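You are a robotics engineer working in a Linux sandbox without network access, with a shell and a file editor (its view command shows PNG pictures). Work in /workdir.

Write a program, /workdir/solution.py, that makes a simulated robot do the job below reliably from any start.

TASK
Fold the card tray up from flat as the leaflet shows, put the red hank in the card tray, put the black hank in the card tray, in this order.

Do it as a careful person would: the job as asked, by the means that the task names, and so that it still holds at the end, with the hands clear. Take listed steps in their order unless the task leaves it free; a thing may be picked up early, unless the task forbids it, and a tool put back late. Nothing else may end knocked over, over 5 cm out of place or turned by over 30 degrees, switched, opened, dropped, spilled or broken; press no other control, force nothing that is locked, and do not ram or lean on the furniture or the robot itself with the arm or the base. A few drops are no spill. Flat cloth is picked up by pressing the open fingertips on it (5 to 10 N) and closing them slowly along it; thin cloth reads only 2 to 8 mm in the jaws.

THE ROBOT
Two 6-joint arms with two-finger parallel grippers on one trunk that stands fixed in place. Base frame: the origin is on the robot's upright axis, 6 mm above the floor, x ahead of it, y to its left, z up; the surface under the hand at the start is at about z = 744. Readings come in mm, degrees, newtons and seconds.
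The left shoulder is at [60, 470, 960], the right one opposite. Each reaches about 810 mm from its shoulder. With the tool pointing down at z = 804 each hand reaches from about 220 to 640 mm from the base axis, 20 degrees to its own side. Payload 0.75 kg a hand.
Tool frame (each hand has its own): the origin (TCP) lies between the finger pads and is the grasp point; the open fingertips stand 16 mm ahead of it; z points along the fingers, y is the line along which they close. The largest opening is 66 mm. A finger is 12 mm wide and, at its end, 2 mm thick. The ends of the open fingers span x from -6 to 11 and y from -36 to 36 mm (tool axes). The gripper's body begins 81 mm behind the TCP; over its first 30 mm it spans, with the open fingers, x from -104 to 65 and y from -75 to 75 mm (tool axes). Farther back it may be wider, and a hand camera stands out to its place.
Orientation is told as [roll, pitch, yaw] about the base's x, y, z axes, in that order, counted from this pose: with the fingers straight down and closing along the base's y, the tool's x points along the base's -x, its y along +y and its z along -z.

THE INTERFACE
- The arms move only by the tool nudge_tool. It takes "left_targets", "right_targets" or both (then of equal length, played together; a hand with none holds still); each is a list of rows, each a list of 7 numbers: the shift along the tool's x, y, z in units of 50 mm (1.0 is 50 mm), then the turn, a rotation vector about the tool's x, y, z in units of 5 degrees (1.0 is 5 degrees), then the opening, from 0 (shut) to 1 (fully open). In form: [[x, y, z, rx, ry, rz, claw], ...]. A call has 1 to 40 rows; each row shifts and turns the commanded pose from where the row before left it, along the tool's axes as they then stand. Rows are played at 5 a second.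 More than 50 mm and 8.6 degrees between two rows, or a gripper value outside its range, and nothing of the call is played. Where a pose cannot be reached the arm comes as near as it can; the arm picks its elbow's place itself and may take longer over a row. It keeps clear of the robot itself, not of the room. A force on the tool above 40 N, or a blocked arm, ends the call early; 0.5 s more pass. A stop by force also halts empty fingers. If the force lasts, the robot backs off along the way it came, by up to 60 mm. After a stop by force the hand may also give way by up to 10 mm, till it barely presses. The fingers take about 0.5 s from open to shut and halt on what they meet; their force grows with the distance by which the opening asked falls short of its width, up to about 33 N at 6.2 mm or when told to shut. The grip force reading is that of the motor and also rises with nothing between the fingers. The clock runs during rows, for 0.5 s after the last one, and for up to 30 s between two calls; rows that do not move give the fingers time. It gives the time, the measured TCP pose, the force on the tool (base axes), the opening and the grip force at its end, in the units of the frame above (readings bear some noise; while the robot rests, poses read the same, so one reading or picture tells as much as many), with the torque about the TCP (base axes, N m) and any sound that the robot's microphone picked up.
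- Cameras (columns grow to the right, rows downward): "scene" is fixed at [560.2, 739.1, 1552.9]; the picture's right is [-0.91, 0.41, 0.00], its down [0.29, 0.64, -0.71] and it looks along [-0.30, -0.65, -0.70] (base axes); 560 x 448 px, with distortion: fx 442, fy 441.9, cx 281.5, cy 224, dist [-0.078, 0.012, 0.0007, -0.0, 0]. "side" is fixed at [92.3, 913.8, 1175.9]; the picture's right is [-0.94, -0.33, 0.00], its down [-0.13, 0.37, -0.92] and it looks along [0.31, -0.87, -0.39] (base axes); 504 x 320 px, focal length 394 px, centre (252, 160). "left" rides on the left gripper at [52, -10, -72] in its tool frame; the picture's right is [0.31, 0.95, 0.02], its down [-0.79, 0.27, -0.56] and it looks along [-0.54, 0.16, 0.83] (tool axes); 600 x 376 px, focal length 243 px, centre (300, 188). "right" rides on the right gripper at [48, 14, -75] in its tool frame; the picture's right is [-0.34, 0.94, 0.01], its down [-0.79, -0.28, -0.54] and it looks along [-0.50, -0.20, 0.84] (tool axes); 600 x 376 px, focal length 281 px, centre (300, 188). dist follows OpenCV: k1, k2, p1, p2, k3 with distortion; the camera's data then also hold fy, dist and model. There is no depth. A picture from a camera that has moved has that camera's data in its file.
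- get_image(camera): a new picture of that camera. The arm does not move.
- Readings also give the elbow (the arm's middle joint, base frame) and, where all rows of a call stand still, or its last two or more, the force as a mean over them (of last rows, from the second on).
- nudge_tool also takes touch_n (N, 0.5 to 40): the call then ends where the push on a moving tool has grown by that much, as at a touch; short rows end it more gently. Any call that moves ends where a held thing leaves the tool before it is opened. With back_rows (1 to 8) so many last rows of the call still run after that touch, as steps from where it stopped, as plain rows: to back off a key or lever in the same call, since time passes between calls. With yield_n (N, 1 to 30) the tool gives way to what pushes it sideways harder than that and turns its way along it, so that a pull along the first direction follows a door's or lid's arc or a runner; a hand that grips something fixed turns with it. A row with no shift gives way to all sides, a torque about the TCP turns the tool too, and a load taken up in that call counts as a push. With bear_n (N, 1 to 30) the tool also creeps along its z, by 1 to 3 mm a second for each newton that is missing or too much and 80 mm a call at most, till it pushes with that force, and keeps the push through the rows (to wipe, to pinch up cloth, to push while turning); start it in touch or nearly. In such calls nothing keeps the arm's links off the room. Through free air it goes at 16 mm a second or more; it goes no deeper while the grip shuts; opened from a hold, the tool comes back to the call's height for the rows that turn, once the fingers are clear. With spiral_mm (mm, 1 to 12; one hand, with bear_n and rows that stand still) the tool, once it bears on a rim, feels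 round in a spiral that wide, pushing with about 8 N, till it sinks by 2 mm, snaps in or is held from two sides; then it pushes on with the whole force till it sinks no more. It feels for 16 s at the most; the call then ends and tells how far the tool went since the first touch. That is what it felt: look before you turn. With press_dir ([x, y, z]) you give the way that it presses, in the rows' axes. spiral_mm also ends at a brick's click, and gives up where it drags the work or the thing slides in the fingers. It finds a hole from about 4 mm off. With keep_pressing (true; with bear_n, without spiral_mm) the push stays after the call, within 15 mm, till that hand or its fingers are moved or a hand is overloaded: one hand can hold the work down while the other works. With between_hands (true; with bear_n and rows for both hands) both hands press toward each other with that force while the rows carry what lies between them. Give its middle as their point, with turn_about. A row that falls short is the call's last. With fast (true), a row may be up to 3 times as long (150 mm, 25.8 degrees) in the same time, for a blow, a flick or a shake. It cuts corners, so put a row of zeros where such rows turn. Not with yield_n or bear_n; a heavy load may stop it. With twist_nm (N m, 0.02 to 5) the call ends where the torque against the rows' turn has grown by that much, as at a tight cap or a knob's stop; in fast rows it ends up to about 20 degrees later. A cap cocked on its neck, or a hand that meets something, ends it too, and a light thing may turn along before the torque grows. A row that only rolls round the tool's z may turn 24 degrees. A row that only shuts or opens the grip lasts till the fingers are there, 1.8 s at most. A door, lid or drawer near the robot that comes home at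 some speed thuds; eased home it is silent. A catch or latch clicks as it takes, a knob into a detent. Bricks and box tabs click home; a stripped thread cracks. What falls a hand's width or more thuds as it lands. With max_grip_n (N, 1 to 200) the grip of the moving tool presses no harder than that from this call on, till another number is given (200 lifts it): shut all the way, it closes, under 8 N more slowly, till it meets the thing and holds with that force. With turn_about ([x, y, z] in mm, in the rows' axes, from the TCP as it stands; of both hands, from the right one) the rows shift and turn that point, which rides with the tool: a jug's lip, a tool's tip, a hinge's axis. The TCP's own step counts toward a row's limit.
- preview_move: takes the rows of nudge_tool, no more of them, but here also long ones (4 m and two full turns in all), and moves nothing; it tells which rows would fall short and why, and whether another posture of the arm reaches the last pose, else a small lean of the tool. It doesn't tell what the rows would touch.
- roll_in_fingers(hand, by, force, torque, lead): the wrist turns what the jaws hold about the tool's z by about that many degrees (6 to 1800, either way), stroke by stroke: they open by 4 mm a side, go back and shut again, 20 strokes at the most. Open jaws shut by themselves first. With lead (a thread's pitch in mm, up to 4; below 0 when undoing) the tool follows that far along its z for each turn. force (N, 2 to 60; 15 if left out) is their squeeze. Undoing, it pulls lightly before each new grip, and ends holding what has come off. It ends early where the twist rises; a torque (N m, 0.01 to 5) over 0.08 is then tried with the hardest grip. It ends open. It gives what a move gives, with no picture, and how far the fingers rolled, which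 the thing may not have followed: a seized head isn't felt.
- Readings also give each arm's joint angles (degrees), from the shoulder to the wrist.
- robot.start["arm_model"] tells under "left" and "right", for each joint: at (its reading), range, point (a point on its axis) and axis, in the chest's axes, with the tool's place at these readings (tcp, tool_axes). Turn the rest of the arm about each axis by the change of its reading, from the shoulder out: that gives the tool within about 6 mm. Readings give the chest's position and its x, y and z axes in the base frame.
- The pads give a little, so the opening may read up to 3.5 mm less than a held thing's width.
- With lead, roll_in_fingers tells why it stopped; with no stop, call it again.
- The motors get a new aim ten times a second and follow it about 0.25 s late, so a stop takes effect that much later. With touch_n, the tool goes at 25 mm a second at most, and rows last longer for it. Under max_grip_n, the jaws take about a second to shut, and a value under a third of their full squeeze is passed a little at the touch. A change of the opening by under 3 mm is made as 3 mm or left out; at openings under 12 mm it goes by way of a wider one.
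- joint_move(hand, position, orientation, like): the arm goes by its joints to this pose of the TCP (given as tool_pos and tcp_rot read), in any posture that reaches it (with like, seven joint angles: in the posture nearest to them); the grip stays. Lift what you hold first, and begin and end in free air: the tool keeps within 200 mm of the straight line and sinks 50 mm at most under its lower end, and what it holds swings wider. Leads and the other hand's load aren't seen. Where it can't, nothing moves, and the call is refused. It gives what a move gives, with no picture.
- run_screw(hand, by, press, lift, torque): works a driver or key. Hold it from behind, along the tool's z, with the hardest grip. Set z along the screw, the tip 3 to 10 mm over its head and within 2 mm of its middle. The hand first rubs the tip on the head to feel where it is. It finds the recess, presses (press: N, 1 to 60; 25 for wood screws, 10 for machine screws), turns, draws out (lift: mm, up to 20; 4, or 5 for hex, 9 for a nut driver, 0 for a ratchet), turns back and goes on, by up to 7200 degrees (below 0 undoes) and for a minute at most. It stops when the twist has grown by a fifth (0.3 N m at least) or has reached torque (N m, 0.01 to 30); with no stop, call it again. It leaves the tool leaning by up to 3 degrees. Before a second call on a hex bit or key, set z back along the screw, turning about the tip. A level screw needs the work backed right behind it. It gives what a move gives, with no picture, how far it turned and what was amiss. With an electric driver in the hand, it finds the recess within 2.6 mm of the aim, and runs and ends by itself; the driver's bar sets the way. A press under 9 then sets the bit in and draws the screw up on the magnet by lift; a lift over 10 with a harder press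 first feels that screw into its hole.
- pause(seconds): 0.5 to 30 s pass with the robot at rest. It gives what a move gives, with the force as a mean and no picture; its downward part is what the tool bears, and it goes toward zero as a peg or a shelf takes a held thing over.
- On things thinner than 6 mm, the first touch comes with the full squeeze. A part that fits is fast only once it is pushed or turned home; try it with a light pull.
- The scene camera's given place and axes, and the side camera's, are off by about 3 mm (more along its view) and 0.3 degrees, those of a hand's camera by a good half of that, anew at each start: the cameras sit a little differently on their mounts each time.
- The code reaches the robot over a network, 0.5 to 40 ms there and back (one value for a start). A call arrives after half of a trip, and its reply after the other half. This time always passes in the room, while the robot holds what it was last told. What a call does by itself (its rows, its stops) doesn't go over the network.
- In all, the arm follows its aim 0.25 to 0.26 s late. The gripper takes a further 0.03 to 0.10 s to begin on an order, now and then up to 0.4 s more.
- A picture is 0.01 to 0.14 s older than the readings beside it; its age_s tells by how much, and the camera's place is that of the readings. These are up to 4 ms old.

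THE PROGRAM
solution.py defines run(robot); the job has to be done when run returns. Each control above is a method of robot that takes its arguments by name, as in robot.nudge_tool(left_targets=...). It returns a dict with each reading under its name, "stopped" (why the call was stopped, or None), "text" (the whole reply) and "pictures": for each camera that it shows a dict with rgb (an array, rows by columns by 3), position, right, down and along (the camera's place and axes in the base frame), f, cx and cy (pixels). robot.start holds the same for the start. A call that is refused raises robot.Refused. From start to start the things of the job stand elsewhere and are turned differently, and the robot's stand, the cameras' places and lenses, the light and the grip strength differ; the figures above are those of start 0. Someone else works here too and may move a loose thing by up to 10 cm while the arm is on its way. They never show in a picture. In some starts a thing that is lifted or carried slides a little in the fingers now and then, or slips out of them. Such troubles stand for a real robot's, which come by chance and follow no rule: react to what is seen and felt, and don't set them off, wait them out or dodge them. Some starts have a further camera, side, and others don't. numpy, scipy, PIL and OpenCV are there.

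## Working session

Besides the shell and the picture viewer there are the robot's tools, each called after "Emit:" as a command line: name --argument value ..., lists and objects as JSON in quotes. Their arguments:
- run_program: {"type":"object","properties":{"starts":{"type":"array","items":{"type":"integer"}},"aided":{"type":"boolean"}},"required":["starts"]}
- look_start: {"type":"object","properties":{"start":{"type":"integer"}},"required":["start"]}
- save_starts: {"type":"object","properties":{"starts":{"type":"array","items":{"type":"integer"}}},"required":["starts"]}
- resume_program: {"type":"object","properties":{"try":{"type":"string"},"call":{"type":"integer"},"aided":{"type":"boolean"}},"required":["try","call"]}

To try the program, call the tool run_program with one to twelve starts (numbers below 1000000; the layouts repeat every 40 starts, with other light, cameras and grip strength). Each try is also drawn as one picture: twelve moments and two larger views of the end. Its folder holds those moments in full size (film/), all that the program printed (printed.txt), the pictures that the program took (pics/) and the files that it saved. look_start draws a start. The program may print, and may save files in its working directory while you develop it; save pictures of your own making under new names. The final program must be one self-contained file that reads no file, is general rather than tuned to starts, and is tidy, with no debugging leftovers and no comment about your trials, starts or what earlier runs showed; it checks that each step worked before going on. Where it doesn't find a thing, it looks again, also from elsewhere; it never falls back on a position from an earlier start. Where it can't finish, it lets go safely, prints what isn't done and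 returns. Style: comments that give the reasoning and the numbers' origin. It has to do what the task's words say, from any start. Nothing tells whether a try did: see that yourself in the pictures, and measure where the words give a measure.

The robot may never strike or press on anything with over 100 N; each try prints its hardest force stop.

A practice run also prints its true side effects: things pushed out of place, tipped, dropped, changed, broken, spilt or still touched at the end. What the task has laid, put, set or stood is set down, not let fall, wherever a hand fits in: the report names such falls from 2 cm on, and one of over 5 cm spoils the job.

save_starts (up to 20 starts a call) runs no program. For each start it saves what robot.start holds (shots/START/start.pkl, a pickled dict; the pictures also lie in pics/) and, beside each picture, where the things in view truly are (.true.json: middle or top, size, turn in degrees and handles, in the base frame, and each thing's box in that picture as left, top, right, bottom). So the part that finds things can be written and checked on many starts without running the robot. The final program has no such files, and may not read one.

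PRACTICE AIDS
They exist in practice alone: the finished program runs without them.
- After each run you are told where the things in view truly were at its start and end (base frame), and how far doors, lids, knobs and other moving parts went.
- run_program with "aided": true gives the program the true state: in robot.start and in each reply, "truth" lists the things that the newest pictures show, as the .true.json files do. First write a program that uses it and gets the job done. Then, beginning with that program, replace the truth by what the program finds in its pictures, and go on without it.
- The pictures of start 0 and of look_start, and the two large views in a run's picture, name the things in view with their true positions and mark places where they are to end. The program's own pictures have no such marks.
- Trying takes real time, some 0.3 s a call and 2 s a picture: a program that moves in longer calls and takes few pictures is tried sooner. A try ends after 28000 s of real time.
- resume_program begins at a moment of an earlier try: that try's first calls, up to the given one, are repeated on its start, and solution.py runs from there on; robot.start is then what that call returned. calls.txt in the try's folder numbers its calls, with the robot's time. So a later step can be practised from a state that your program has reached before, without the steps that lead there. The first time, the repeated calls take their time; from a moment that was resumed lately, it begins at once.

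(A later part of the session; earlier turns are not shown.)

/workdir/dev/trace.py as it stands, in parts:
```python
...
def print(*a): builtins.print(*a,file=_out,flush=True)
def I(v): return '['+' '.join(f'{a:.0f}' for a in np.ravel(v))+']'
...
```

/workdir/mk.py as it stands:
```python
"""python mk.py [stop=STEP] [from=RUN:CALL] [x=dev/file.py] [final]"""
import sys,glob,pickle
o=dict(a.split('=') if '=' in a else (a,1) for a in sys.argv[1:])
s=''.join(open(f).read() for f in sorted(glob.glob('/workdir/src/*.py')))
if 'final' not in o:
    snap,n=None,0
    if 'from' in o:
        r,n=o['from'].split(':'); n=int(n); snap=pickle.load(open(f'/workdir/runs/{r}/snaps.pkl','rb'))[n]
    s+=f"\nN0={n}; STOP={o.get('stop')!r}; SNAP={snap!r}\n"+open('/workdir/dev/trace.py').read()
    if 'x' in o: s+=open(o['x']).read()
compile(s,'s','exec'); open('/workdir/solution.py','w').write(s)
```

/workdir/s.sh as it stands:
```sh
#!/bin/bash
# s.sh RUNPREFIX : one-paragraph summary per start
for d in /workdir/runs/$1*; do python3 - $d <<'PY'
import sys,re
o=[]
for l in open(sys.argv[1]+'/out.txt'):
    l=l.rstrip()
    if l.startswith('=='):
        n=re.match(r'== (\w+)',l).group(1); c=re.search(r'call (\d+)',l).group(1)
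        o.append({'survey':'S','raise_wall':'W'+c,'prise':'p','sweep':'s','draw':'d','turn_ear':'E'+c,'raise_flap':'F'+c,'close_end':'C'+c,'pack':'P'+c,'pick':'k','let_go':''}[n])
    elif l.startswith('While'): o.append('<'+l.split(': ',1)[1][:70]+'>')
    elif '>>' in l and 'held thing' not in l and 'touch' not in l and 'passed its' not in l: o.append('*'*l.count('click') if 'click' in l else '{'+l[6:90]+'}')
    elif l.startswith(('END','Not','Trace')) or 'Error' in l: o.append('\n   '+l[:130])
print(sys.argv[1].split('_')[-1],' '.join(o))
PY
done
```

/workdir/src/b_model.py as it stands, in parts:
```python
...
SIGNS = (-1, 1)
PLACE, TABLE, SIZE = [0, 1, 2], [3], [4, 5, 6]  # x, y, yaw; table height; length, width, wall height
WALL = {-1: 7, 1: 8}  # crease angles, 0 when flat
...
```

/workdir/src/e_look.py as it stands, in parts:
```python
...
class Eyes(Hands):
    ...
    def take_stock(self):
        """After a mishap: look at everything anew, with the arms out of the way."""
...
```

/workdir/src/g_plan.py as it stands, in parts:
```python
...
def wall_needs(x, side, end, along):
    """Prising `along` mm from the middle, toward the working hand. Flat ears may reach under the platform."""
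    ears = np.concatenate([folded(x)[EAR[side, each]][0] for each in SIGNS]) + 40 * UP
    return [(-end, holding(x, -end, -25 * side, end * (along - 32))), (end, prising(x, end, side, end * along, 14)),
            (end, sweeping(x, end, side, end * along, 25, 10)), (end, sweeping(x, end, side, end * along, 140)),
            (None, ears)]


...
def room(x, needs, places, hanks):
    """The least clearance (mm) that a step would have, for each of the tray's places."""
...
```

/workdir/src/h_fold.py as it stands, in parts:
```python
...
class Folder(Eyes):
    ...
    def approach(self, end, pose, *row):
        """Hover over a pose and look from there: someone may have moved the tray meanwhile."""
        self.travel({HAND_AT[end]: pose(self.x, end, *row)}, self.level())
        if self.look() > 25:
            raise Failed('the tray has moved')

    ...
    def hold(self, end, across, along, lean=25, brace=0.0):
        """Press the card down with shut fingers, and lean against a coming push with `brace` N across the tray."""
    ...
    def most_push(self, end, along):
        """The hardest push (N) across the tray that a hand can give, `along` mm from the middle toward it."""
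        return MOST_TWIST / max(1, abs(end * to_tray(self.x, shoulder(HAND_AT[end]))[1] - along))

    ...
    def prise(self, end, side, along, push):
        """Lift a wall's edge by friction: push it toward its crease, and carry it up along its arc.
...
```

Emit:
run_program --starts '[117,98,104,77,123,43,92,108]' --aided true

```text
start 117: the program ran to its end; ended at 899 s after 610 calls; force stops 0; side effects: none; picture: runs/072_start117/film.png
truly, at the start (base frame, mm): card tray middle [484.0, -21.0, 754.0], turned -94.0 degrees; red hank middle [398.0, 352.0, 764.0], turned 179.0 degrees; card tray inside top [488.0, -21.0, 756.0], turned -94.0 degrees; black hank middle [477.0, -306.0, 764.0], turned 158.0 degrees; card tray right front ear middle [373.0, -143.0, 754.0], turned to 0.0 degrees (shut 90.0, open 0.0); card tray right wall top middle [473.0, -176.0, 754.0], turned to 0.0 degrees (shut 90.0, open 0.0); card tray right outer wall middle [475.0, -146.0, 754.0], turned to 0.0 degrees (shut 90.0, open 0.0); card tray right inner wall middle [471.0, -206.0, 754.0], turned to 0.0 degrees (shut 90.0, open 0.0); card tray front wall middle [381.0, -14.0, 754.0], turned to 0.0 degrees (shut 90.0, open 0.0); card tray left front ear middle [392.0, 115.0, 754.0], turned to 0.0 degrees (shut 90.0, open 0.0); card tray right back ear middle [576.0, -157.0, 754.0], turned to 0.0 degrees (shut 90.0, open 0.0); card tray left outer wall middle [493.0, 104.0, 754.0], turned to 0.0 degrees (shut 90.0, open 0.0); card tray left wall top middle [495.0, 134.0, 754.0], turned to 0.0 degrees (shut 90.0, open 0.0); card tray left inner wall middle [497.0, 164.0, 754.0], turned to 0.0 degrees (shut 90.0, open 0.0); card tray back wall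 middle [586.0, -28.0, 754.0], turned to 0.0 degrees (shut 90.0, open 0.0); card tray left back ear middle [594.0, 101.0, 754.0], turned to 0.0 degrees (shut 90.0, open 0.0)
truly, at the end (base frame, mm): card tray middle [441.0, -20.0, 754.0], turned -97.0 degrees; red hank middle [476.0, -19.0, 767.0], turned 87.0 degrees; card tray inside top [445.0, -21.0, 756.0], turned -97.0 degrees; black hank middle [405.0, -8.0, 767.0], turned 87.0 degrees; card tray left wall top middle [452.0, 75.0, 808.0], turned to 83.5 degrees (shut 90.0, open 0.0); card tray front wall middle [365.0, -12.0, 781.0], turned to 89.3 degrees (shut 90.0, open 0.0); card tray right wall top middle [430.0, -115.0, 808.0], turned to 83.3 degrees (shut 90.0, open 0.0); card tray left outer wall middle [452.0, 78.0, 781.0], turned to 89.5 degrees (shut 90.0, open 0.0); card tray right outer wall middle [430.0, -118.0, 781.0], turned to 89.5 degrees (shut 90.0, open 0.0); card tray right inner wall middle [431.0, -111.0, 782.0], turned to 95.9 degrees (shut 90.0, open 0.0)
truly, parts that move: card tray right front ear turns from 90 (shut) to 0 (open) degrees: 0 at the start, -25.9 to 141.6 on the way, 89.6 at the end; card tray right wall top turns from 90 (shut) to 0 (open) degrees: 0 at the start, 0 to 99.6 on the way, 83.3 at the end; card tray right outer wall turns from 90 (shut) to 0 (open) degrees: 0 at the start, 0 to 91 on the way, 89.5 at the end; card tray right inner wall turns from 90 (shut) to 0 (open) degrees: 0 at the start, 0 to 110.5 on the way, 95.9 at the end; card tray front wall turns from 90 (shut) to 0 (open) degrees: 0 at the start, 0 to 145.5 on the way, 89.3 at the end; card tray left front ear turns from 90 (shut) to 0 (open) degrees: 0 at the start, -25.9 to 141.6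 on the way, 89.6 at the end; card tray right back ear turns from 90 (shut) to 0 (open) degrees: 0 at the start, -22.2 to 139 on the way, 89.6 at the end; card tray left outer wall turns from 90 (shut) to 0 (open) degrees: 0 at the start, -0.1 to 90.5 on the way, 89.5 at the end

start 98: the program ran to its end; ended at 939 s after 624 calls; force stops 0; side effects: none; picture: runs/072_start98/film.png
truly, at the start (base frame, mm): card tray middle [347.0, -134.0, 752.0], turned -80.0 degrees; red hank middle [374.0, 261.0, 763.0], turned -50.0 degrees; card tray inside top [352.0, -133.0, 754.0], turned -80.0 degrees; black hank middle [438.0, -415.0, 763.0], turned 96.0 degrees; card tray left inner wall middle [315.0, 53.0, 752.0], turned to 0.0 degrees (shut 90.0, open 0.0); card tray left wall top middle [320.0, 24.0, 752.0], turned to 0.0 degrees (shut 90.0, open 0.0); card tray left outer wall middle [325.0, -6.0, 752.0], turned to 0.0 degrees (shut 90.0, open 0.0); card tray left front ear middle [223.0, -19.0, 752.0], turned to 0.0 degrees (shut 90.0, open 0.0); card tray left back ear middle [426.0, 16.0, 752.0], turned to 0.0 degrees (shut 90.0, open 0.0); card tray right inner wall middle [380.0, -320.0, 752.0], turned to 0.0 degrees (shut 90.0, open 0.0); card tray right wall top middle [375.0, -291.0, 752.0], turned to 0.0 degrees (shut 90.0, open 0.0); card tray right outer wall middle [370.0, -261.0, 752.0], turned to 0.0 degrees (shut 90.0, open 0.0); card tray right back ear middle [472.0, -248.0, 752.0], turned to 0.0 degrees (shut 90.0, open 0.0); card tray front wall middle [245.0, -151.0, 752.0], turned to 0.0 degrees (shut 90.0, open 0.0); leaflet middle [638.0, -194.0, 884.0], turned -92.0 degrees; card tray right front ear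 middle [269.0, -283.0, 752.0], turned to 0.0 degrees (shut 90.0, open 0.0)
truly, at the end (base frame, mm): card tray middle [342.0, -80.0, 752.0], turned -86.0 degrees; red hank middle [378.0, -73.0, 766.0], turned -84.0 degrees; card tray inside top [346.0, -80.0, 754.0], turned -86.0 degrees; black hank middle [305.0, -86.0, 766.0], turned -86.0 degrees
truly, parts that move: card tray left inner wall turns from 90 (shut) to 0 (open) degrees: 0 at the start, 0 to 110.1 on the way, 96.1 at the end; card tray left wall top turns from 90 (shut) to 0 (open) degrees: 0 at the start, 0 to 99.4 on the way, 83 at the end; card tray left outer wall turns from 90 (shut) to 0 (open) degrees: 0 at the start, 0 to 90.5 on the way, 89.5 at the end; card tray left front ear turns from 90 (shut) to 0 (open) degrees: 0 at the start, -25.1 to 140.4 on the way, 89.6 at the end; card tray left back ear turns from 90 (shut) to 0 (open) degrees: 0 at the start, -19.5 to 138.2 on the way, 89.6 at the end; card tray right inner wall turns from 90 (shut) to 0 (open) degrees: 0 at the start, 0 to 103.8 on the way, 95.2 at the end; card tray right wall top turns from 90 (shut) to 0 (open) degrees: 0 at the start, 0 to 98.2 on the way, 84 at the end; card tray right outer wall turns from 90 (shut) to 0 (open) degrees: 0 at the start, 0 to 91.2 on the way, 89.5 at the end

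start 104: the program ran to its end; ended at 872 s after 705 calls; force stops 0; side effects: none; picture: runs/072_start104/film.png
truly, at the start (base frame, mm): card tray middle [406.0, -26.0, 749.0], turned -46.0 degrees; red hank middle [251.0, 288.0, 760.0], turned -82.0 degrees; card tray inside top [409.0, -23.0, 750.0], turned -46.0 degrees; black hank middle [615.0, -343.0, 760.0], turned -71.0 degrees; card tray left outer wall middle [314.0, 71.0, 749.0], turned to 0.0 degrees (shut 90.0, open 0.0); card tray left wall top middle [292.0, 93.0, 749.0], turned to 0.0 degrees (shut 90.0, open 0.0); card tray left inner wall middle [271.0, 116.0, 749.0], turned to 0.0 degrees (shut 90.0, open 0.0); card tray left back ear middle [386.0, 143.0, 749.0], turned to 0.0 degrees (shut 90.0, open 0.0); card tray right front ear middle [427.0, -194.0, 749.0], turned to 0.0 degrees (shut 90.0, open 0.0); card tray front wall middle [332.0, -97.0, 749.0], turned to 0.0 degrees (shut 90.0, open 0.0); card tray left front ear middle [239.0, 2.0, 749.0], turned to 0.0 degrees (shut 90.0, open 0.0); card tray back wall middle [481.0, 46.0, 749.0], turned to 0.0 degrees (shut 90.0, open 0.0); card tray right outer wall middle [499.0, -122.0, 749.0], turned to 0.0 degrees (shut 90.0, open 0.0); card tray right wall top middle [520.0, -145.0, 749.0], turned to 0.0 degrees (shut 90.0, open 0.0); card tray right inner wall middle [541.0, -167.0, 749.0], turned to 0.0 degrees (shut 90.0, open 0.0); card tray right back ear middle [574.0, -53.0, 749.0], turned to 0.0 degrees (shut 90.0, open 0.0)
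truly, at the end (base frame, mm): card tray middle [395.0, -27.0, 749.0], turned -39.0 degrees; red hank middle [251.0, 288.0, 760.0], turned -82.0 degrees; card tray inside top [398.0, -24.0, 750.0], turned -39.0 degrees; black hank middle [615.0, -343.0, 760.0], turned -71.0 degrees; card tray right front ear middle [437.0, -192.0, 749.0], turned to 0.0 degrees (shut 90.0, open 0.0); card tray left back ear middle [353.0, 137.0, 749.0], turned to 0.0 degrees (shut 90.0, open 0.0); card tray front wall middle [330.0, -108.0, 749.0], turned to 0.0 degrees (shut 90.0, open 0.0); card tray left inner wall middle [243.0, 96.0, 749.0], turned to -0.0 degrees (shut 90.0, open 0.0)
truly, parts that move: card tray left outer wall turns from 90 (shut) to 0 (open) degrees: 0 at the start, 0 to 0 on the way, 0 at the end; card tray left wall top turns from 90 (shut) to 0 (open) degrees: 0 at the start, 0 to 0 on the way, -0 at the end; card tray left inner wall turns from 90 (shut) to 0 (open) degrees: 0 at the start, 0 to 0 on the way, -0 at the end; card tray left back ear turns from 90 (shut) to 0 (open) degrees: 0 at the start, 0 to 0 on the way, 0 at the end; card tray right front ear turns from 90 (shut) to 0 (open) degrees: 0 at the start, 0 to 0 on the way, 0 at the end; card tray front wall turns from 90 (shut) to 0 (open) degrees: 0 at the start, 0 to 0 on the way, 0 at the end; card tray left front ear turns from 90 (shut) to 0 (open) degrees: 0 at the start, 0 to 0.1 on the way, 0 at the end; card tray back wall turns from 90 (shut) to 0 (open) degrees: 0 at the start, 0 to 13.8 on the way, 0.1 at the end

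start 77: the program ran to its end; ended at 916 s after 618 calls; force stops 0; side effects: none; picture: runs/072_start77/film.png
truly, at the start (base frame, mm): card tray middle [484.0, -21.0, 754.0], turned -94.0 degrees; red hank middle [397.0, 352.0, 764.0], turned 179.0 degrees; card tray inside top [488.0, -21.0, 756.0], turned -94.0 degrees; black hank middle [477.0, -306.0, 764.0], turned 158.0 degrees; card tray left front ear middle [392.0, 115.0, 754.0], turned to 0.0 degrees (shut 90.0, open 0.0); card tray left inner wall middle [497.0, 164.0, 754.0], turned to 0.0 degrees (shut 90.0, open 0.0); card tray left wall top middle [495.0, 135.0, 754.0], turned to 0.0 degrees (shut 90.0, open 0.0); card tray left outer wall middle [493.0, 104.0, 754.0], turned to 0.0 degrees (shut 90.0, open 0.0); card tray front wall middle [381.0, -14.0, 754.0], turned to 0.0 degrees (shut 90.0, open 0.0); card tray right front ear middle [373.0, -143.0, 754.0], turned to 0.0 degrees (shut 90.0, open 0.0); card tray left back ear middle [594.0, 101.0, 754.0], turned to 0.0 degrees (shut 90.0, open 0.0); card tray right outer wall middle [475.0, -146.0, 754.0], turned to 0.0 degrees (shut 90.0, open 0.0); card tray right wall top middle [473.0, -176.0, 754.0], turned to 0.0 degrees (shut 90.0, open 0.0); card tray right inner wall middle [471.0, -206.0, 754.0], turned to 0.0 degrees (shut 90.0, open 0.0); card tray back wall middle [587.0, -28.0, 754.0], turned to 0.0 degrees (shut 90.0, open 0.0); card tray right back ear middle [576.0, -157.0, 754.0], turned to 0.0 degrees (shut 90.0, open 0.0)
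truly, at the end (base frame, mm): card tray middle [437.0, -32.0, 754.0], turned -92.0 degrees; red hank middle [472.0, -32.0, 767.0], turned 91.0 degrees; card tray inside top [442.0, -33.0, 756.0], turned -92.0 degrees; black hank middle [399.0, -27.0, 767.0], turned 91.0 degrees; card tray right wall top middle [433.0, -128.0, 808.0], turned to 83.3 degrees (shut 90.0, open 0.0); card tray left wall top middle [441.0, 63.0, 808.0], turned to 83.5 degrees (shut 90.0, open 0.0); card tray right outer wall middle [433.0, -131.0, 781.0], turned to 89.5 degrees (shut 90.0, open 0.0); card tray right inner wall middle [433.0, -124.0, 782.0], turned to 95.9 degrees (shut 90.0, open 0.0); card tray front wall middle [361.0, -29.0, 781.0], turned to 89.4 degrees (shut 90.0, open 0.0); card tray left outer wall middle [442.0, 66.0, 781.0], turned to 89.5 degrees (shut 90.0, open 0.0); card tray left inner wall middle [441.0, 59.0, 782.0], turned to 95.7 degrees (shut 90.0, open 0.0)
truly, parts that move: card tray left front ear turns from 90 (shut) to 0 (open) degrees: 0 at the start, -23.3 to 141.6 on the way, 89.6 at the end; card tray left inner wall turns from 90 (shut) to 0 (open) degrees: 0 at the start, 0 to 109.9 on the way, 95.7 at the end; card tray left wall top turns from 90 (shut) to 0 (open) degrees: 0 at the start, 0 to 99.7 on the way, 83.5 at the end; card tray left outer wall turns from 90 (shut) to 0 (open) degrees: 0 at the start, 0 to 90.5 on the way, 89.5 at the end; card tray front wall turns from 90 (shut) to 0 (open) degrees: 0 at the start, 0 to 144.5 on the way, 89.4 at the end; card tray right front ear turns from 90 (shut) to 0 (open) degrees: 0 at the start, -23.3 to 141.2 on the way, 89.6 at the end; card tray left back ear turns from 90 (shut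) to 0 (open) degrees: 0 at the start, -29.9 to 140.1 on the way, 89.6 at the end; card tray right outer wall turns from 90 (shut) to 0 (open) degrees: 0 at the start, 0 to 90.5 on the way, 89.5 at the end

start 123: the program ran to its end; ended at 960 s after 613 calls; force stops 0; side effects: none; picture: runs/072_start123/film.png
truly, at the start (base frame, mm): card tray middle [500.0, -20.0, 755.0], turned 92.0 degrees; red hank middle [430.0, 359.0, 766.0], turned -168.0 degrees; card tray inside top [495.0, -20.0, 757.0], turned 92.0 degrees; black hank middle [469.0, -422.0, 766.0], turned -66.0 degrees; card tray right back ear middle [389.0, 107.0, 755.0], turned to 0.0 degrees (shut 90.0, open 0.0); card tray left back ear middle [396.0, -153.0, 755.0], turned to 0.0 degrees (shut 90.0, open 0.0); card tray back wall middle [391.0, -23.0, 755.0], turned to 0.0 degrees (shut 90.0, open 0.0); card tray right wall top middle [495.0, 145.0, 755.0], turned to 0.0 degrees (shut 90.0, open 0.0); card tray right outer wall middle [496.0, 110.0, 755.0], turned to 0.0 degrees (shut 90.0, open 0.0); card tray right inner wall middle [494.0, 179.0, 755.0], turned to 0.0 degrees (shut 90.0, open 0.0); card tray left outer wall middle [503.0, -150.0, 755.0], turned to 0.0 degrees (shut 90.0, open 0.0); card tray left wall top middle [504.0, -184.0, 755.0], turned to 0.0 degrees (shut 90.0, open 0.0); card tray left inner wall middle [505.0, -218.0, 755.0], turned to 0.0 degrees (shut 90.0, open 0.0); card tray right front ear middle [603.0, 114.0, 755.0], turned to 0.0 degrees (shut 90.0, open 0.0); card tray left front ear middle [610.0, -146.0, 755.0], turned to 0.0 degrees (shut 90.0, open 0.0); card tray front wall middle [608.0, -16.0, 755.0], turned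 to 0.0 degrees (shut 90.0, open 0.0)
truly, at the end (base frame, mm): card tray middle [447.0, -42.0, 755.0], turned 93.0 degrees; red hank middle [480.0, -35.0, 769.0], turned -85.0 degrees; card tray inside top [442.0, -43.0, 757.0], turned 93.0 degrees; black hank middle [414.0, -46.0, 769.0], turned 92.0 degrees; card tray left wall top middle [452.0, -138.0, 818.0], turned to 82.8 degrees (shut 90.0, open 0.0); card tray right wall top middle [442.0, 53.0, 818.0], turned to 83.4 degrees (shut 90.0, open 0.0); card tray left outer wall middle [452.0, -141.0, 786.0], turned to 89.6 degrees (shut 90.0, open 0.0); card tray left inner wall middle [452.0, -134.0, 788.0], turned to 96.5 degrees (shut 90.0, open 0.0); card tray right outer wall middle [442.0, 56.0, 786.0], turned to 89.6 degrees (shut 90.0, open 0.0); card tray back wall middle [369.0, -46.0, 786.0], turned to 89.2 degrees (shut 90.0, open 0.0)
truly, parts that move: card tray right back ear turns from 90 (shut) to 0 (open) degrees: 0 at the start, -24.8 to 141.4 on the way, 89.6 at the end; card tray left back ear turns from 90 (shut) to 0 (open) degrees: 0 at the start, -24.8 to 141.9 on the way, 89.6 at the end; card tray back wall turns from 90 (shut) to 0 (open) degrees: 0 at the start, 0 to 145.3 on the way, 89.2 at the end; card tray right wall top turns from 90 (shut) to 0 (open) degrees: 0 at the start, 0 to 98.6 on the way, 83.4 at the end; card tray right outer wall turns from 90 (shut) to 0 (open) degrees: 0 at the start, 0 to 90.4 on the way, 89.6 at the end; card tray right inner wall turns from 90 (shut) to 0 (open) degrees: 0 at the start, 0 to 108.3 on the way, 95.9 at the end; card tray left outer wall turns from 90 (shut) to 0 (open) degrees: 0 at the start, 0 to 90.4 on the way, 89.6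 at the end; card tray left wall top turns from 90 (shut) to 0 (open) degrees: 0 at the start, 0 to 99.2 on the way, 82.8 at the end

start 43: the program ran to its end; ended at 1046 s after 689 calls; force stops 0; side effects: none; picture: runs/072_start43/film.png
truly, at the start (base frame, mm): card tray middle [500.0, -20.0, 755.0], turned 92.0 degrees; red hank middle [430.0, 359.0, 766.0], turned -168.0 degrees; card tray inside top [495.0, -20.0, 757.0], turned 92.0 degrees; black hank middle [469.0, -422.0, 766.0], turned -66.0 degrees; card tray right back ear middle [389.0, 107.0, 755.0], turned to 0.0 degrees (shut 90.0, open 0.0); card tray left back ear middle [396.0, -153.0, 755.0], turned to 0.0 degrees (shut 90.0, open 0.0); card tray back wall middle [391.0, -23.0, 755.0], turned to 0.0 degrees (shut 90.0, open 0.0); card tray right wall top middle [495.0, 145.0, 755.0], turned to 0.0 degrees (shut 90.0, open 0.0); card tray right outer wall middle [496.0, 110.0, 755.0], turned to 0.0 degrees (shut 90.0, open 0.0); card tray right inner wall middle [494.0, 179.0, 755.0], turned to 0.0 degrees (shut 90.0, open 0.0); card tray left outer wall middle [503.0, -150.0, 755.0], turned to 0.0 degrees (shut 90.0, open 0.0); card tray left wall top middle [504.0, -184.0, 755.0], turned to 0.0 degrees (shut 90.0, open 0.0); card tray left inner wall middle [505.0, -218.0, 755.0], turned to 0.0 degrees (shut 90.0, open 0.0); card tray right front ear middle [603.0, 114.0, 755.0], turned to 0.0 degrees (shut 90.0, open 0.0); card tray front wall middle [608.0, -16.0, 755.0], turned to 0.0 degrees (shut 90.0, open 0.0); card tray left front ear middle [610.0, -146.0, 755.0], turned to 0.0 degrees (shut 90.0, open 0.0)
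truly, at the end (base frame, mm): card tray middle [442.0, -32.0, 755.0], turned 93.0 degrees; red hank middle [473.0, -27.0, 769.0], turned -84.0 degrees; card tray inside top [437.0, -33.0, 757.0], turned 93.0 degrees; black hank middle [407.0, -37.0, 769.0], turned 94.0 degrees; card tray right wall top middle [437.0, 63.0, 818.0], turned to 83.6 degrees (shut 90.0, open 0.0); card tray left wall top middle [446.0, -128.0, 818.0], turned to 83.3 degrees (shut 90.0, open 0.0); card tray right outer wall middle [437.0, 66.0, 786.0], turned to 89.6 degrees (shut 90.0, open 0.0); card tray right inner wall middle [437.0, 59.0, 787.0], turned to 95.7 degrees (shut 90.0, open 0.0); card tray left outer wall middle [447.0, -131.0, 786.0], turned to 89.6 degrees (shut 90.0, open 0.0); card tray back wall middle [364.0, -36.0, 786.0], turned to 89.4 degrees (shut 90.0, open 0.0); card tray left inner wall middle [446.0, -124.0, 788.0], turned to 96.0 degrees (shut 90.0, open 0.0)
truly, parts that move: card tray right back ear turns from 90 (shut) to 0 (open) degrees: 0 at the start, -17.9 to 141.5 on the way, 89.6 at the end; card tray left back ear turns from 90 (shut) to 0 (open) degrees: 0 at the start, -6.5 to 141.1 on the way, 89.6 at the end; card tray back wall turns from 90 (shut) to 0 (open) degrees: 0 at the start, 0 to 144.4 on the way, 89.4 at the end; card tray right wall top turns from 90 (shut) to 0 (open) degrees: 0 at the start, 0 to 98.1 on the way, 83.6 at the end; card tray right outer wall turns from 90 (shut) to 0 (open) degrees: 0 at the start, 0 to 90.4 on the way, 89.6 at the end; card tray right inner wall turns from 90 (shut) to 0 (open) degrees: 0 at the start, 0 to 109.9 on the way, 95.7 at the end; card tray left outer wall turns from 90 (shut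) to 0 (open) degrees: 0 at the start, 0 to 90.4 on the way, 89.6 at the end; card tray left wall top turns from 90 (shut) to 0 (open) degrees: 0 at the start, 0 to 98.6 on the way, 83.3 at the end

start 92: the program ran to its end; ended at 871 s after 591 calls; force stops 0; side effects: none; picture: runs/072_start92/film.png
truly, at the start (base frame, mm): card tray middle [413.0, -61.0, 757.0], turned -113.0 degrees; red hank middle [601.0, 181.0, 769.0], turned -28.0 degrees; card tray inside top [416.0, -62.0, 759.0], turned -113.0 degrees; black hank middle [468.0, -437.0, 769.0], turned -24.0 degrees; card tray right inner wall middle [333.0, -246.0, 757.0], turned to 0.0 degrees (shut 90.0, open 0.0); card tray right wall top middle [345.0, -219.0, 757.0], turned to 0.0 degrees (shut 90.0, open 0.0); card tray right outer wall middle [357.0, -192.0, 757.0], turned to 0.0 degrees (shut 90.0, open 0.0); card tray right back ear middle [440.0, -227.0, 757.0], turned to 0.0 degrees (shut 90.0, open 0.0); card tray right front ear middle [273.0, -156.0, 757.0], turned to 0.0 degrees (shut 90.0, open 0.0); card tray back wall middle [498.0, -97.0, 757.0], turned to 0.0 degrees (shut 90.0, open 0.0); card tray front wall middle [328.0, -24.0, 757.0], turned to 0.0 degrees (shut 90.0, open 0.0); leaflet middle [742.0, -146.0, 889.0], turned -95.0 degrees; card tray left outer wall middle [469.0, 70.0, 757.0], turned to 0.0 degrees (shut 90.0, open 0.0); card tray left back ear middle [552.0, 34.0, 757.0], turned to 0.0 degrees (shut 90.0, open 0.0); card tray left front ear middle [385.0, 106.0, 757.0], turned to 0.0 degrees (shut 90.0, open 0.0); card tray left wall top middle [480.0, 97.0, 757.0], turned to 0.0 degrees (shut 90.0, open 0.0)
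truly, at the end (base frame, mm): card tray middle [424.0, -22.0, 757.0], turned -93.0 degrees; red hank middle [458.0, -13.0, 772.0], turned -85.0 degrees; card tray inside top [428.0, -22.0, 759.0], turned -93.0 degrees; black hank middle [390.0, -27.0, 772.0], turned 87.0 degrees; card tray right wall top middle [417.0, -134.0, 810.0], turned to 83.3 degrees (shut 90.0, open 0.0); card tray right outer wall middle [417.0, -138.0, 784.0], turned to 89.5 degrees (shut 90.0, open 0.0); card tray right inner wall middle [418.0, -131.0, 785.0], turned to 95.9 degrees (shut 90.0, open 0.0); card tray left wall top middle [431.0, 91.0, 810.0], turned to 83.5 degrees (shut 90.0, open 0.0); card tray left outer wall middle [431.0, 94.0, 784.0], turned to 89.5 degrees (shut 90.0, open 0.0); card tray left inner wall middle [431.0, 87.0, 785.0], turned to 95.6 degrees (shut 90.0, open 0.0)
truly, parts that move: card tray right inner wall turns from 90 (shut) to 0 (open) degrees: 0 at the start, 0 to 112.9 on the way, 95.9 at the end; card tray right wall top turns from 90 (shut) to 0 (open) degrees: 0 at the start, 0 to 99.1 on the way, 83.3 at the end; card tray right outer wall turns from 90 (shut) to 0 (open) degrees: 0 at the start, 0 to 91 on the way, 89.5 at the end; card tray right back ear turns from 90 (shut) to 0 (open) degrees: 0 at the start, -21.9 to 139.7 on the way, 89.6 at the end; card tray right front ear turns from 90 (shut) to 0 (open) degrees: 0 at the start, -20.4 to 141.7 on the way, 89.6 at the end; card tray back wall turns from 90 (shut) to 0 (open) degrees: 0 at the start, 0 to 144 on the way, 89.3 at the end; card tray front wall turns from 90 (shut) to 0 (open) degrees: 0 at the start, 0 to 143.5 on the way, 89.3 at the end; card tray left outer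 wall turns from 90 (shut) to 0 (open) degrees: 0 at the start, 0 to 90.5 on the way, 89.5 at the end

start 108: the program ran to its end; ended at 869 s after 586 calls; force stops 0; side effects: none; picture: runs/072_start108/film.png
truly, at the start (base frame, mm): card tray middle [359.0, -20.0, 750.0], turned -100.0 degrees; red hank middle [423.0, 354.0, 760.0], turned -35.0 degrees; card tray inside top [363.0, -21.0, 752.0], turned -100.0 degrees; black hank middle [499.0, -344.0, 760.0], turned 76.0 degrees; card tray left inner wall middle [394.0, 188.0, 750.0], turned to 0.0 degrees (shut 90.0, open 0.0); card tray left wall top middle [389.0, 156.0, 750.0], turned to 0.0 degrees (shut 90.0, open 0.0); card tray left outer wall middle [383.0, 123.0, 750.0], turned to 0.0 degrees (shut 90.0, open 0.0); card tray left back ear middle [483.0, 105.0, 750.0], turned to 0.0 degrees (shut 90.0, open 0.0); card tray left front ear middle [284.0, 138.0, 750.0], turned to 0.0 degrees (shut 90.0, open 0.0); card tray right outer wall middle [335.0, -163.0, 750.0], turned to 0.0 degrees (shut 90.0, open 0.0); card tray right wall top middle [329.0, -196.0, 750.0], turned to 0.0 degrees (shut 90.0, open 0.0); leaflet middle [672.0, 116.0, 882.0], turned -102.0 degrees; card tray right inner wall middle [324.0, -229.0, 750.0], turned to 0.0 degrees (shut 90.0, open 0.0); card tray right front ear middle [236.0, -145.0, 750.0], turned to 0.0 degrees (shut 90.0, open 0.0); card tray right back ear middle [435.0, -179.0, 750.0], turned to 0.0 degrees (shut 90.0, open 0.0); card tray back wall middle [460.0, -37.0, 750.0], turned to 0.0 degrees (shut 90.0, open 0.0)
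truly, at the end (base frame, mm): card tray middle [379.0, -16.0, 750.0], turned -99.0 degrees; red hank middle [412.0, -19.0, 763.0], turned -96.0 degrees; card tray inside top [383.0, -16.0, 752.0], turned -99.0 degrees; black hank middle [345.0, -16.0, 763.0], turned -97.0 degrees; card tray left wall top middle [397.0, 94.0, 811.0], turned to 83.7 degrees (shut 90.0, open 0.0); card tray right wall top middle [362.0, -126.0, 811.0], turned to 83.7 degrees (shut 90.0, open 0.0); card tray left outer wall middle [398.0, 98.0, 781.0], turned to 89.6 degrees (shut 90.0, open 0.0); card tray front wall middle [308.0, -4.0, 781.0], turned to 89.3 degrees (shut 90.0, open 0.0); card tray left inner wall middle [397.0, 91.0, 782.0], turned to 95.6 degrees (shut 90.0, open 0.0); card tray right outer wall middle [361.0, -129.0, 781.0], turned to 89.6 degrees (shut 90.0, open 0.0); card tray right inner wall middle [362.0, -122.0, 782.0], turned to 95.5 degrees (shut 90.0, open 0.0)
truly, parts that move: card tray left inner wall turns from 90 (shut) to 0 (open) degrees: 0 at the start, 0 to 109.6 on the way, 95.6 at the end; card tray left wall top turns from 90 (shut) to 0 (open) degrees: 0 at the start, 0 to 99.2 on the way, 83.7 at the end; card tray left outer wall turns from 90 (shut) to 0 (open) degrees: 0 at the start, 0 to 90.4 on the way, 89.6 at the end; card tray left back ear turns from 90 (shut) to 0 (open) degrees: 0 at the start, -20.2 to 139 on the way, 89.6 at the end; card tray left front ear turns from 90 (shut) to 0 (open) degrees: 0 at the start, -24 to 141.6 on the way, 89.6 at the end; card tray right outer wall turns from 90 (shut) to 0 (open) degrees: 0 at the start, -0.1 to 90.8 on the way, 89.6 at the end; card tray right wall top turns from 90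 (shut) to 0 (open) degrees: 0 at the start, 0 to 99.6 on the way, 83.7 at the end; card tray right inner wall turns from 90 (shut) to 0 (open) degrees: 0 at the start, 0 to 110.5 on the way, 95.5 at the end
```

```bash
cd /workdir; mkdir -p bak072; cp src/*.py bak072/; bash s.sh 072 | cut -c1-330; grep -E "^(room|== prise|    \[)" runs/072_start104/out.txt | cut -c1-210 | awk '/^== prise/{printf "%s ", $2$3","$4","$5; next}{print ""; print}'
```

```text
start104 S W31 p p p p p <the edge of the long wall would not lift>  W151 p p p p p <the edge of the long wall would not lift>  W256 p p p p p <the edge of the long wall would not lift>  W375 p p p p p <the edge of the long wall would not lift>  W481 p p p p p <the edge of the long wall would not lift>  W600 p p p p p <the edge 
   Not done: raise 2 long wall(s); turn in the left front ear; turn in the left back ear; turn in the right front ear; turn in the ri 
   END call 705 t=872 real=1386 |395,-27 y51
start108 S W31 p p p p s W152 d p p s E261 E285 E300 E325 F340 F363 C385 ** C460 ** P515 k P550 k 
   END call 586 t=869 real=1342 F89 B89 lf90 lb90 rf90 rb90 Lo90 Lt84 Li96 Ro90 Rt84 Ri96 |379,-16 y-9
start117 S W31 p p s W121 d p p s E222 d E260 E275 d E313 F328 F351 C373 ** C452 d ** P522 k P557 d k 
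   END call 610 t=899 real=1320 F89 B89 lf90 lb90 rf90 rb90 Lo90 Lt84 Li96 Ro90 Rt83 Ri96 |441,-20 y-7
start123 S W31 p s W102 d p p s E209 d E247 E262 d E300 F315 d F352 C374 ** C456 d ** P528 k P563 d k 
   END call 613 t=960 real=1379 F89 B89 lf90 lb90 rf90 rb90 Lo90 Lt83 Li96 Ro90 Rt83 Ri96 |447,-42 y3
start43 S W31 p p s W121 d p {151 ['left hand out of reach, : row 8 (row 8: joint 2 at its end (1 is at the should} p s E227 d E266 d E304 d E342 F357 F380 d C416 d ** C507 d ** P576 k <the red hank is not between the fingers>  P604 k P639 d k 
   END call 689 t=1046 real=1497 F89 B89 lf90 lb90 rf90 rb90 Lo90 Lt83 Li96 Ro90 Rt84 Ri96 |442,-32 y3
start77 S W31 p p s W124 d p p p s E236 d E274 E289 d E327 F342 F365 C387 ** C464 d ** P532 k P568 d k 
   END call 618 t=916 real=1340 F89 B89 lf90 lb90 rf90 rb90 Lo90 Lt84 Li96 Ro90 Rt83 Ri96 |437,-32 y-2
start92 S W31 p p s W121 d p p p p s E256 E281 E296 E321 F336 F359 C381 ** C460 ** P517 k P552 k 
   END call 591 t=871 real=1325 F89 B89 lf90 lb90 rf90 rb90 Lo90 Lt84 Li96 Ro90 Rt83 Ri96 |424,-22 y-3
start98 S W31 p p p p s W139 d p p s E246 d E284 E299 E324 F339 F362 C384 ** C461 ** P525 k P560 k <it slipped out of the fingers>  P589 k 
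   END call 624 t=939 real=1424 F89 B89 lf90 lb90 rf90 rb90 Lo90 Lt83 Li96 Ro90 Rt84 Ri95 |342,-80 y4

    [410.6, -31.3, 43.4, 746.3, 212.8, 149.3, 56.4] [-0.9, -0.3, 0.1, 3.9, -1.7, 3.1, 1.3, 0.4, -0.3, -5.7, 0.2, -1.8] {'name': 'card tray', 'centre': [406.0, -26.0, 749.0], 'size': [211.0, 150.0, 3.0], 'yaw': 

room wall_needs (1, 1, 45) [35]
prise[11,45,13] prise[11,45,13] prise[11,45,13] prise[11,45,13] prise[11,45,13] 
room wall_needs (-1, -1, 45) [23]
prise[-1-1,-45,14] prise[-1-1,-45,14] prise[-1-1,-45,16] prise[-1-1,-45,18] prise[-1-1,-45,18] 
room wall_needs (1, 1, 45) [35]
prise[11,45,13] prise[11,45,13] prise[11,45,13] prise[11,45,14] prise[11,45,14] 
room wall_needs (-1, -1, 45) [18]
prise[-1-1,-45,14] prise[-1-1,-45,14] prise[-1-1,-45,16] prise[-1-1,-45,18] prise[-1-1,-45,18] 
room wall_needs (1, 1, 45) [35]
prise[11,45,14] prise[11,45,14] prise[11,45,14] prise[11,45,14] prise[11,45,14] 
room wall_needs (-1, -1, 45) [14]
prise[-1-1,-45,14] prise[-1-1,-45,14] prise[-1-1,-45,16] prise[-1-1,-45,18] prise[-1-1,-45,18] 
```

```bash
cd /workdir && awk '/== prise/{n++} n>=1 && n<=4' runs/072_start104/out.txt | cut -c1-130 | head -75
```

```text
== prise[1 1 45 13] call 44 t=68 real=82
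 45 l prisi[1 45 14 8] e[-0 1 -1] [112 49 16] f[1 -1 1] g66.0 
 46 l prisi[1 45 7 3] e[2 1 0] [108 50 11] f[1 5 4] g66.0 
 47 l prisi[1 45 0 -1] e[8 -2 4] [106 46 11] f[2 8 8] g66.0 
 48 l shift [106 43 11] f[4 10 17] g66.0 
 49 l shift [105 42 11] f[9 8 15] g66.0 
 50 l shift [99 40 11] f[12 5 10] g66.0 
 51 l shift [99 41 10] f[13 -0 7] g66.0 
 52 l shift [99 41 10] f[13 -6 2] g66.0 
 53 l shift [98 42 11] f[14 -9 -3] g66.0 B1
 54 l shift [98 43 15] f[15 -9 -4] g66.0 B5 |405,-26 y44
 55 l shift [96 43 18] f[14 -10 -4] g66.0 B9
 56 l shift [96 44 22] f[13 -9 -5] g66.0 B12
 57 l shift [36 51 24] f[-0 -4 -2] g66.0 B0
look 63 [0.99] [409 -31 44] B-1  TRUE |405,-26 y44
== prise[1 1 45 13] call 63 t=90 real=128
 64 l prisi[1 45 14 8] e[-2 -1 1] [111 47 17] f[0 -0 1] g66.0 
 65 l prisi[1 45 7 3] e[2 -1 0] [108 47 11] f[1 1 5] g65.8 
 66 l prisi[1 45 0 -1] e[9 -1 4] [108 47 11] f[2 7 14] g65.6 
 67 l shift [108 47 11] f[5 7 17] g66.0 
 68 l shift [108 45 10] f[10 4 14] g66.0 
 69 l shift [105 45 10] f[11 3 10] g66.0 
 70 l shift [99 45 10] f[13 -1 7] g66.0 
 71 l shift [99 45 10] f[13 -7 1] g66.0 
 72 l shift [98 46 10] f[15 -11 -3] g66.0 |405,-26 y45
 73 l shift [97 47 14] f[14 -10 -4] g66.0 B4 |404,-26 y45
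 74 l shift [97 48 18] f[15 -11 -3] g66.0 B9
 75 l shift [96 49 21] f[13 -10 -4] g66.0 B11
 76 l shift [41 58 22] f[-0 -4 -2] g66.0 B0
look 82 [0.99] [408 -32 45]   TRUE |404,-26 y45
== prise[1 1 45 13] call 82 t=114 real=170
 83 l prisi[1 45 14 8] e[-1 -1 0] [111 47 17] f[-0 -2 1] g66.0 
 84 l prisi[1 45 7 3] e[1 -1 0] [107 47 11] f[-0 -1 1] g66.0 
 85 l prisi[1 45 0 -1] e[8 -1 4] [107 46 11] f[2 6 14] g65.6 
 86 l shift [107 46 11] f[5 4 14] g66.0 
 87 l shift [107 45 10] f[10 3 12] g66.0 
 88 l shift [103 44 10] f[12 4 14] g66.0 
 89 l shift [99 44 10] f[13 -2 8] g66.0 
 90 l shift [99 45 10] f[14 -9 1] g66.0 
 91 l shift [98 46 10] f[14 -12 -3] g66.0 
 92 l shift [98 47 14] f[15 -10 -4] g66.0 B4 |403,-26 y46
 93 l shift [97 48 18] f[13 -11 -4] g66.0 B8
 94 l shift [97 49 20] f[12 -10 -5] g66.0 B10
 95 l shift [39 59 20] f[-0 -3 -3] g66.0 B0
look 101 [0.99] [407 -31 45]   TRUE |403,-26 y46
== prise[1 1 45 13] call 101 t=137 real=210
 102 l prisi[1 45 14 8] e[-1 0 -1] [112 48 16] f[0 -1 1] g66.0 
 103 l prisi[1 45 7 3] e[-1 -0 0] [105 48 11] f[1 -1 1] g66.0 
 104 l prisi[1 45 0 -1] e[6 -1 4] [105 47 11] f[2 6 14] g65.6 
 105 l shift [105 47 11] f[4 5 15] g66.0 
 106 l shift [105 45 11] f[10 6 15] g66.0 
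 107 l shift [100 44 10] f[12 6 15] g66.0 
 108 l shift [99 44 10] f[15 -2 7] g66.0 
 109 l shift [99 45 10] f[14 -9 0] g66.0 
 110 l shift [99 46 11] f[14 -11 -3] g66.0 B1 |403,-25 y46
 111 l shift [98 47 14] f[13 -10 -4] g66.0 B4
 112 l shift [98 48 18] f[12 -10 -4] g66.0 B7
 113 l shift [98 48 21] f[14 -9 -4] g66.0 B11
 114 l shift [33 59 23] f[-2 -5 -3] g66.0 B0
look 120 [0.99] [407 -31 46]   TRUE |403,-25 y46
```

```bash
cd /workdir && awk '/== prise/{n++} n==6 || n==9' runs/072_start104/out.txt | cut -c1-110 | head -44; echo ------; awk '/== prise/{n++} n==11' runs/071_start104/out.txt | cut -c1-110 | head -24; echo; for d in runs/0[4-7]*_start{24,64,104,144,184}; do [ -f $d/out.txt ] && bash s.sh ${d#runs/} | head -1 | sed 's/<[^>]*>/X/g' | cut -c1-90; done
```

```text
== prise[-1 -1 -45 14] call 164 t=215 real=326
 165 r prisi[-1 -45 14 8] e[-4 -0 -1] [-116 -48 15] f[-2 -0 1] g66.0 
 166 r prisi[-1 -45 7 3] e[2 0 2] [-104 -48 13] f[-2 0 0] g66.0 
 167 r prisi[-1 -45 0 -1] e[-0 0 2] [-99 -48 9] f[-8 0 9] g66.0 
 168 r shift [-99 -46 9] f[-12 0 9] g66.0 
 169 r shift [-99 -46 9] f[-10 0 10] g66.0 
 170 r bear [-99 -43 9] f[-17 1 14] g66.0 
 171 r bear [-99 -38 9] f[-12 1 6] g66.0 
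 172 r bear [-99 -37 9] f[-14 0 2] g66.0 
 173 r bear [-98 -35 10] f[-15 1 0] g66.0 
 174 r bear [-81 -35 20] f[-1 1 -1] g66.0 
look 180 [0.99] [407 -32 46]   TRUE |403,-26 y46
== prise[-1 -1 -45 18] call 212 t=270 real=416
 213 r prisi[-1 -45 14 8] e[-0 -2 1] [-113 -50 17] f[0 -1 1] g66.0 
 214 r prisi[-1 -45 7 3] e[2 2 0] [-104 -46 11] f[-4 1 2] g66.0 
 215 r prisi[-1 -45 0 -1] e[-1 0 3] [-100 -48 10] f[-6 0 6] g66.0 
 216 r shift [-99 -48 10] f[-9 1 8] g66.0 
 217 r shift [-99 -46 9] f[-7 0 7] g66.0 
 218 r bear [-99 -42 8] f[-22 0 17] g66.0 
 219 r bear [-99 -41 8] f[-15 -0 13] g66.0 
 220 r bear [-99 -43 9] f[-19 1 2] g66.0 
 221 r bear [-99 -40 9] f[-17 0 0] g66.0 
 222 r bear [-76 -42 23] f[-2 -0 -0] g66.0 
look 228 [0.99] [407 -32 46]   TRUE |403,-26 y46
------
== prise[1 1 45 13] call 271 t=348 real=507
 272 l prisi[1 45 14 8] e[2 -1 0] [115 47 16] f[-1 -1 1] g65.8 
 273 l prisi[1 45 7 3] e[-2 0 -1] [104 48 11] f[1 0 3] g65.8 
 274 l prisi[1 45 0 -1] e[6 -1 3] [104 47 11] f[1 10 10] g65.6 
 275 l shift [103 44 10] f[4 9 14] g65.8 
 276 l shift [99 42 10] f[9 4 9] g66.0 
 277 l shift [99 41 10] f[13 8 14] g66.0 
 278 l shift [99 41 10] f[15 1 6] g66.0 
 279 l shift [99 42 9] f[14 -6 1] g66.0 
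 280 l shift [97 44 10] f[14 -9 -4] g66.0 |401,-27 y47
 281 l shift [97 44 14] f[13 -9 -4] g66.0 B5
 282 l shift [96 45 18] f[10 -9 -4] g66.0 B9
 283 l shift [95 45 23] f[14 -9 -5] g66.0 B13
 284 l shift [94 45 28] f[14 -7 -3] g66.0 B20
 285 l shift [90 45 37] f[13 -5 -1] g66.0 B30
 287 l shift [102 49 40] f[-0 3 1] g65.8 B13
look 293 [0.99] [405 -33 47] F1 B12  TRUE B13 |401,-27 y47

start24 S W31 p p p p p s W163 d p p p p p p X  W280 s W309 p s E363 d E401 E416 E441 F456
start24 S W31 p p p p p p X  W145 p p s W236 d p p s E345 d E383 E398 E423 F438 F461 C483 
start104 S W31 p p p p p X  W153 p p p p p X  W258 p p s W349 d p s E435 E460 E475 E500 F5
start104 S W31 p p p p p X  W151 p p p p p X  W256 p p p p p X  W375 p p p p p X  W481 p p
```

```bash
cd /workdir && cat > dev/x104.py <<'EOF'

def experiment(w):
    w.take_stock()
    side, end = 1, 1
    print({(s_, e_, a_): I(room(w.x, lambda x: wall_needs(x, s_, e_, a_), w.x[None, PLACE], list(w.hanks.values()))) + f'{w.most_push(e_, a_):.0f}' for s_ in SIGNS for e_ in SIGNS for a_ in (85, 70, 45, -15, -75)})
    for along, k in ((85, 1), (85, 1), (85, 1), (85, 1.08), (85, 1.08), (85, 1.08)):
        w.hold(-end, -25 * side, end * (along - 32), brace=7 * side)
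        w.approach(end, prising, side, end * along, 14)
        if w.x[WALL[side]] > 6: break
        w.prise(end, side, end * along, k * w.most_push(end, along))
EOF
python mk.py from=072_start104:151 x=dev/x104.py && echo ok
```

```text
ok
```

Emit:
resume_program --try "072_start104" --call 151 --aided true

```text
start 104: the program ran to its end; ended at 246 s after 42 calls; force stops 0; side effects: lead tray is still touched; picture: runs/073_start104/film.png
truly, at the start (base frame, mm): card tray middle [406.0, -26.0, 749.0], turned -46.0 degrees; red hank middle [251.0, 288.0, 760.0], turned -82.0 degrees; card tray inside top [409.0, -23.0, 750.0], turned -46.0 degrees; black hank middle [615.0, -343.0, 760.0], turned -71.0 degrees; card tray left outer wall middle [314.0, 71.0, 749.0], turned to 0.0 degrees (shut 90.0, open 0.0); card tray left wall top middle [292.0, 93.0, 749.0], turned to 0.0 degrees (shut 90.0, open 0.0); card tray left inner wall middle [271.0, 116.0, 749.0], turned to 0.0 degrees (shut 90.0, open 0.0); card tray left back ear middle [386.0, 143.0, 749.0], turned to 0.0 degrees (shut 90.0, open 0.0); card tray right front ear middle [427.0, -194.0, 749.0], turned to 0.0 degrees (shut 90.0, open 0.0); card tray front wall middle [332.0, -97.0, 749.0], turned to 0.0 degrees (shut 90.0, open 0.0); card tray left front ear middle [239.0, 2.0, 749.0], turned to 0.0 degrees (shut 90.0, open 0.0); card tray back wall middle [481.0, 46.0, 749.0], turned to 0.0 degrees (shut 90.0, open 0.0); card tray right outer wall middle [499.0, -122.0, 749.0], turned to 0.0 degrees (shut 90.0, open 0.0); card tray right wall top middle [520.0, -145.0, 749.0], turned to 0.0 degrees (shut 90.0, open 0.0); card tray right inner wall middle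 [541.0, -167.0, 749.0], turned to 0.0 degrees (shut 90.0, open 0.0); card tray right back ear middle [574.0, -53.0, 749.0], turned to 0.0 degrees (shut 90.0, open 0.0)
truly, at the end (base frame, mm): card tray middle [401.0, -25.0, 749.0], turned -42.0 degrees; red hank middle [251.0, 288.0, 760.0], turned -82.0 degrees; card tray inside top [404.0, -22.0, 750.0], turned -42.0 degrees; black hank middle [615.0, -343.0, 760.0], turned -71.0 degrees; card tray front wall middle [333.0, -102.0, 749.0], turned to 0.0 degrees (shut 90.0, open 0.0); card tray left outer wall middle [302.0, 64.0, 749.0], turned to 0.0 degrees (shut 90.0, open 0.0); card tray left back ear middle [367.0, 141.0, 753.0], turned to 0.0 degrees (shut 90.0, open 0.0); card tray left front ear middle [232.0, -11.0, 749.0], turned to 0.0 degrees (shut 90.0, open 0.0); card tray back wall middle [470.0, 52.0, 753.0], turned to 8.4 degrees (shut 90.0, open 0.0); card tray left wall top middle [278.0, 84.0, 749.0], turned to -0.0 degrees (shut 90.0, open 0.0); card tray left inner wall middle [255.0, 105.0, 749.0], turned to -0.0 degrees (shut 90.0, open 0.0); card tray right outer wall middle [501.0, -114.0, 749.0], turned to 0.2 degrees (shut 90.0, open 0.0); card tray right front ear middle [435.0, -191.0, 749.0], turned to 0.0 degrees (shut 90.0, open 0.0); card tray right wall top middle [525.0, -134.0, 749.0], turned to 0.0 degrees (shut 90.0, open 0.0); card tray right back ear middle [571.0, -39.0, 753.0], turned to 0.0 degrees (shut 90.0, open 0.0); card tray right inner wall middle [548.0, -155.0, 749.0], turned to 0.0 degrees (shut 90.0, open 0.0)
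truly, parts that move: card tray left outer wall turns from 90 (shut) to 0 (open) degrees: 0 at the start, 0 to 0 on the way, 0 at the end; card tray left wall top turns from 90 (shut) to 0 (open) degrees: 0 at the start, 0 to 0 on the way, -0 at the end; card tray left inner wall turns from 90 (shut) to 0 (open) degrees: 0 at the start, 0 to 0 on the way, -0 at the end; card tray left back ear turns from 90 (shut) to 0 (open) degrees: 0 at the start, 0 to 0 on the way, 0 at the end; card tray right front ear turns from 90 (shut) to 0 (open) degrees: 0 at the start, 0 to 0 on the way, 0 at the end; card tray front wall turns from 90 (shut) to 0 (open) degrees: 0 at the start, 0 to 0 on the way, 0 at the end; card tray left front ear turns from 90 (shut) to 0 (open) degrees: 0 at the start, 0 to 0 on the way, 0 at the end; card tray back wall turns from 90 (shut) to 0 (open) degrees: 0 at the start, 0 to 23.6 on the way, 8.4 at the end
```

```bash
cd /workdir && d=$(ls -d runs/07*_start104 | tail -1); echo $d; grep -E "^(\{|== prise|END|Trace|.*Failed)| B[0-9]+( |$)" $d/out.txt | cut -c1-600 | head -50
```

```text
runs/073_start104
{(-1, -1, 85): '[21]222', (-1, -1, 70): '[23]403', (-1, -1, 45): '[23]1111', (-1, -1, -15): '[23]111', (-1, -1, -75): '[23]58', (-1, 1, 85): '[-16]14', (-1, 1, 70): '[-11]14', (-1, 1, 45): '[-8]13', (-1, 1, -15): '[5]12', (-1, 1, -75): '[-45]11', (1, -1, 85): '[-127]222', (1, -1, 70): '[-124]403', (1, -1, 45): '[-121]1111', (1, -1, -15): '[-116]111', (1, -1, -75): '[-117]58', (1, 1, 85): '[35]14', (1, 1, 70): '[35]14', (1, 1, 45): '[35]13', (1, 1, -15): '[32]12', (1, 1, -75): '[-4]11'}
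== prise[1 1 85 14] call 171 t=214 real=227
 180 l shift [97 87 11] f[14 -9 -4] g66.0 B2 |402,-26 y47
 181 l shift [96 88 15] f[14 -10 -4] g66.0 B5
 182 l shift [95 89 18] f[15 -9 -4] g66.0 B8 |402,-26 y48
 183 l shift [94 90 22] f[14 -9 -5] g66.0 B13 |401,-25 y48
 184 l shift [92 90 27] f[15 -8 -4] g66.0 B18
 185 l shift [91 91 33] f[14 -7 -3] g66.0 B23
 187 l shift [101 97 34] f[-0 4 1] g66.0 B8
look 193 [0.99] [406 -30 48] B8  TRUE B8 |401,-25 y48
END call 193 t=246 real=268 B8 |401,-25 y48
```

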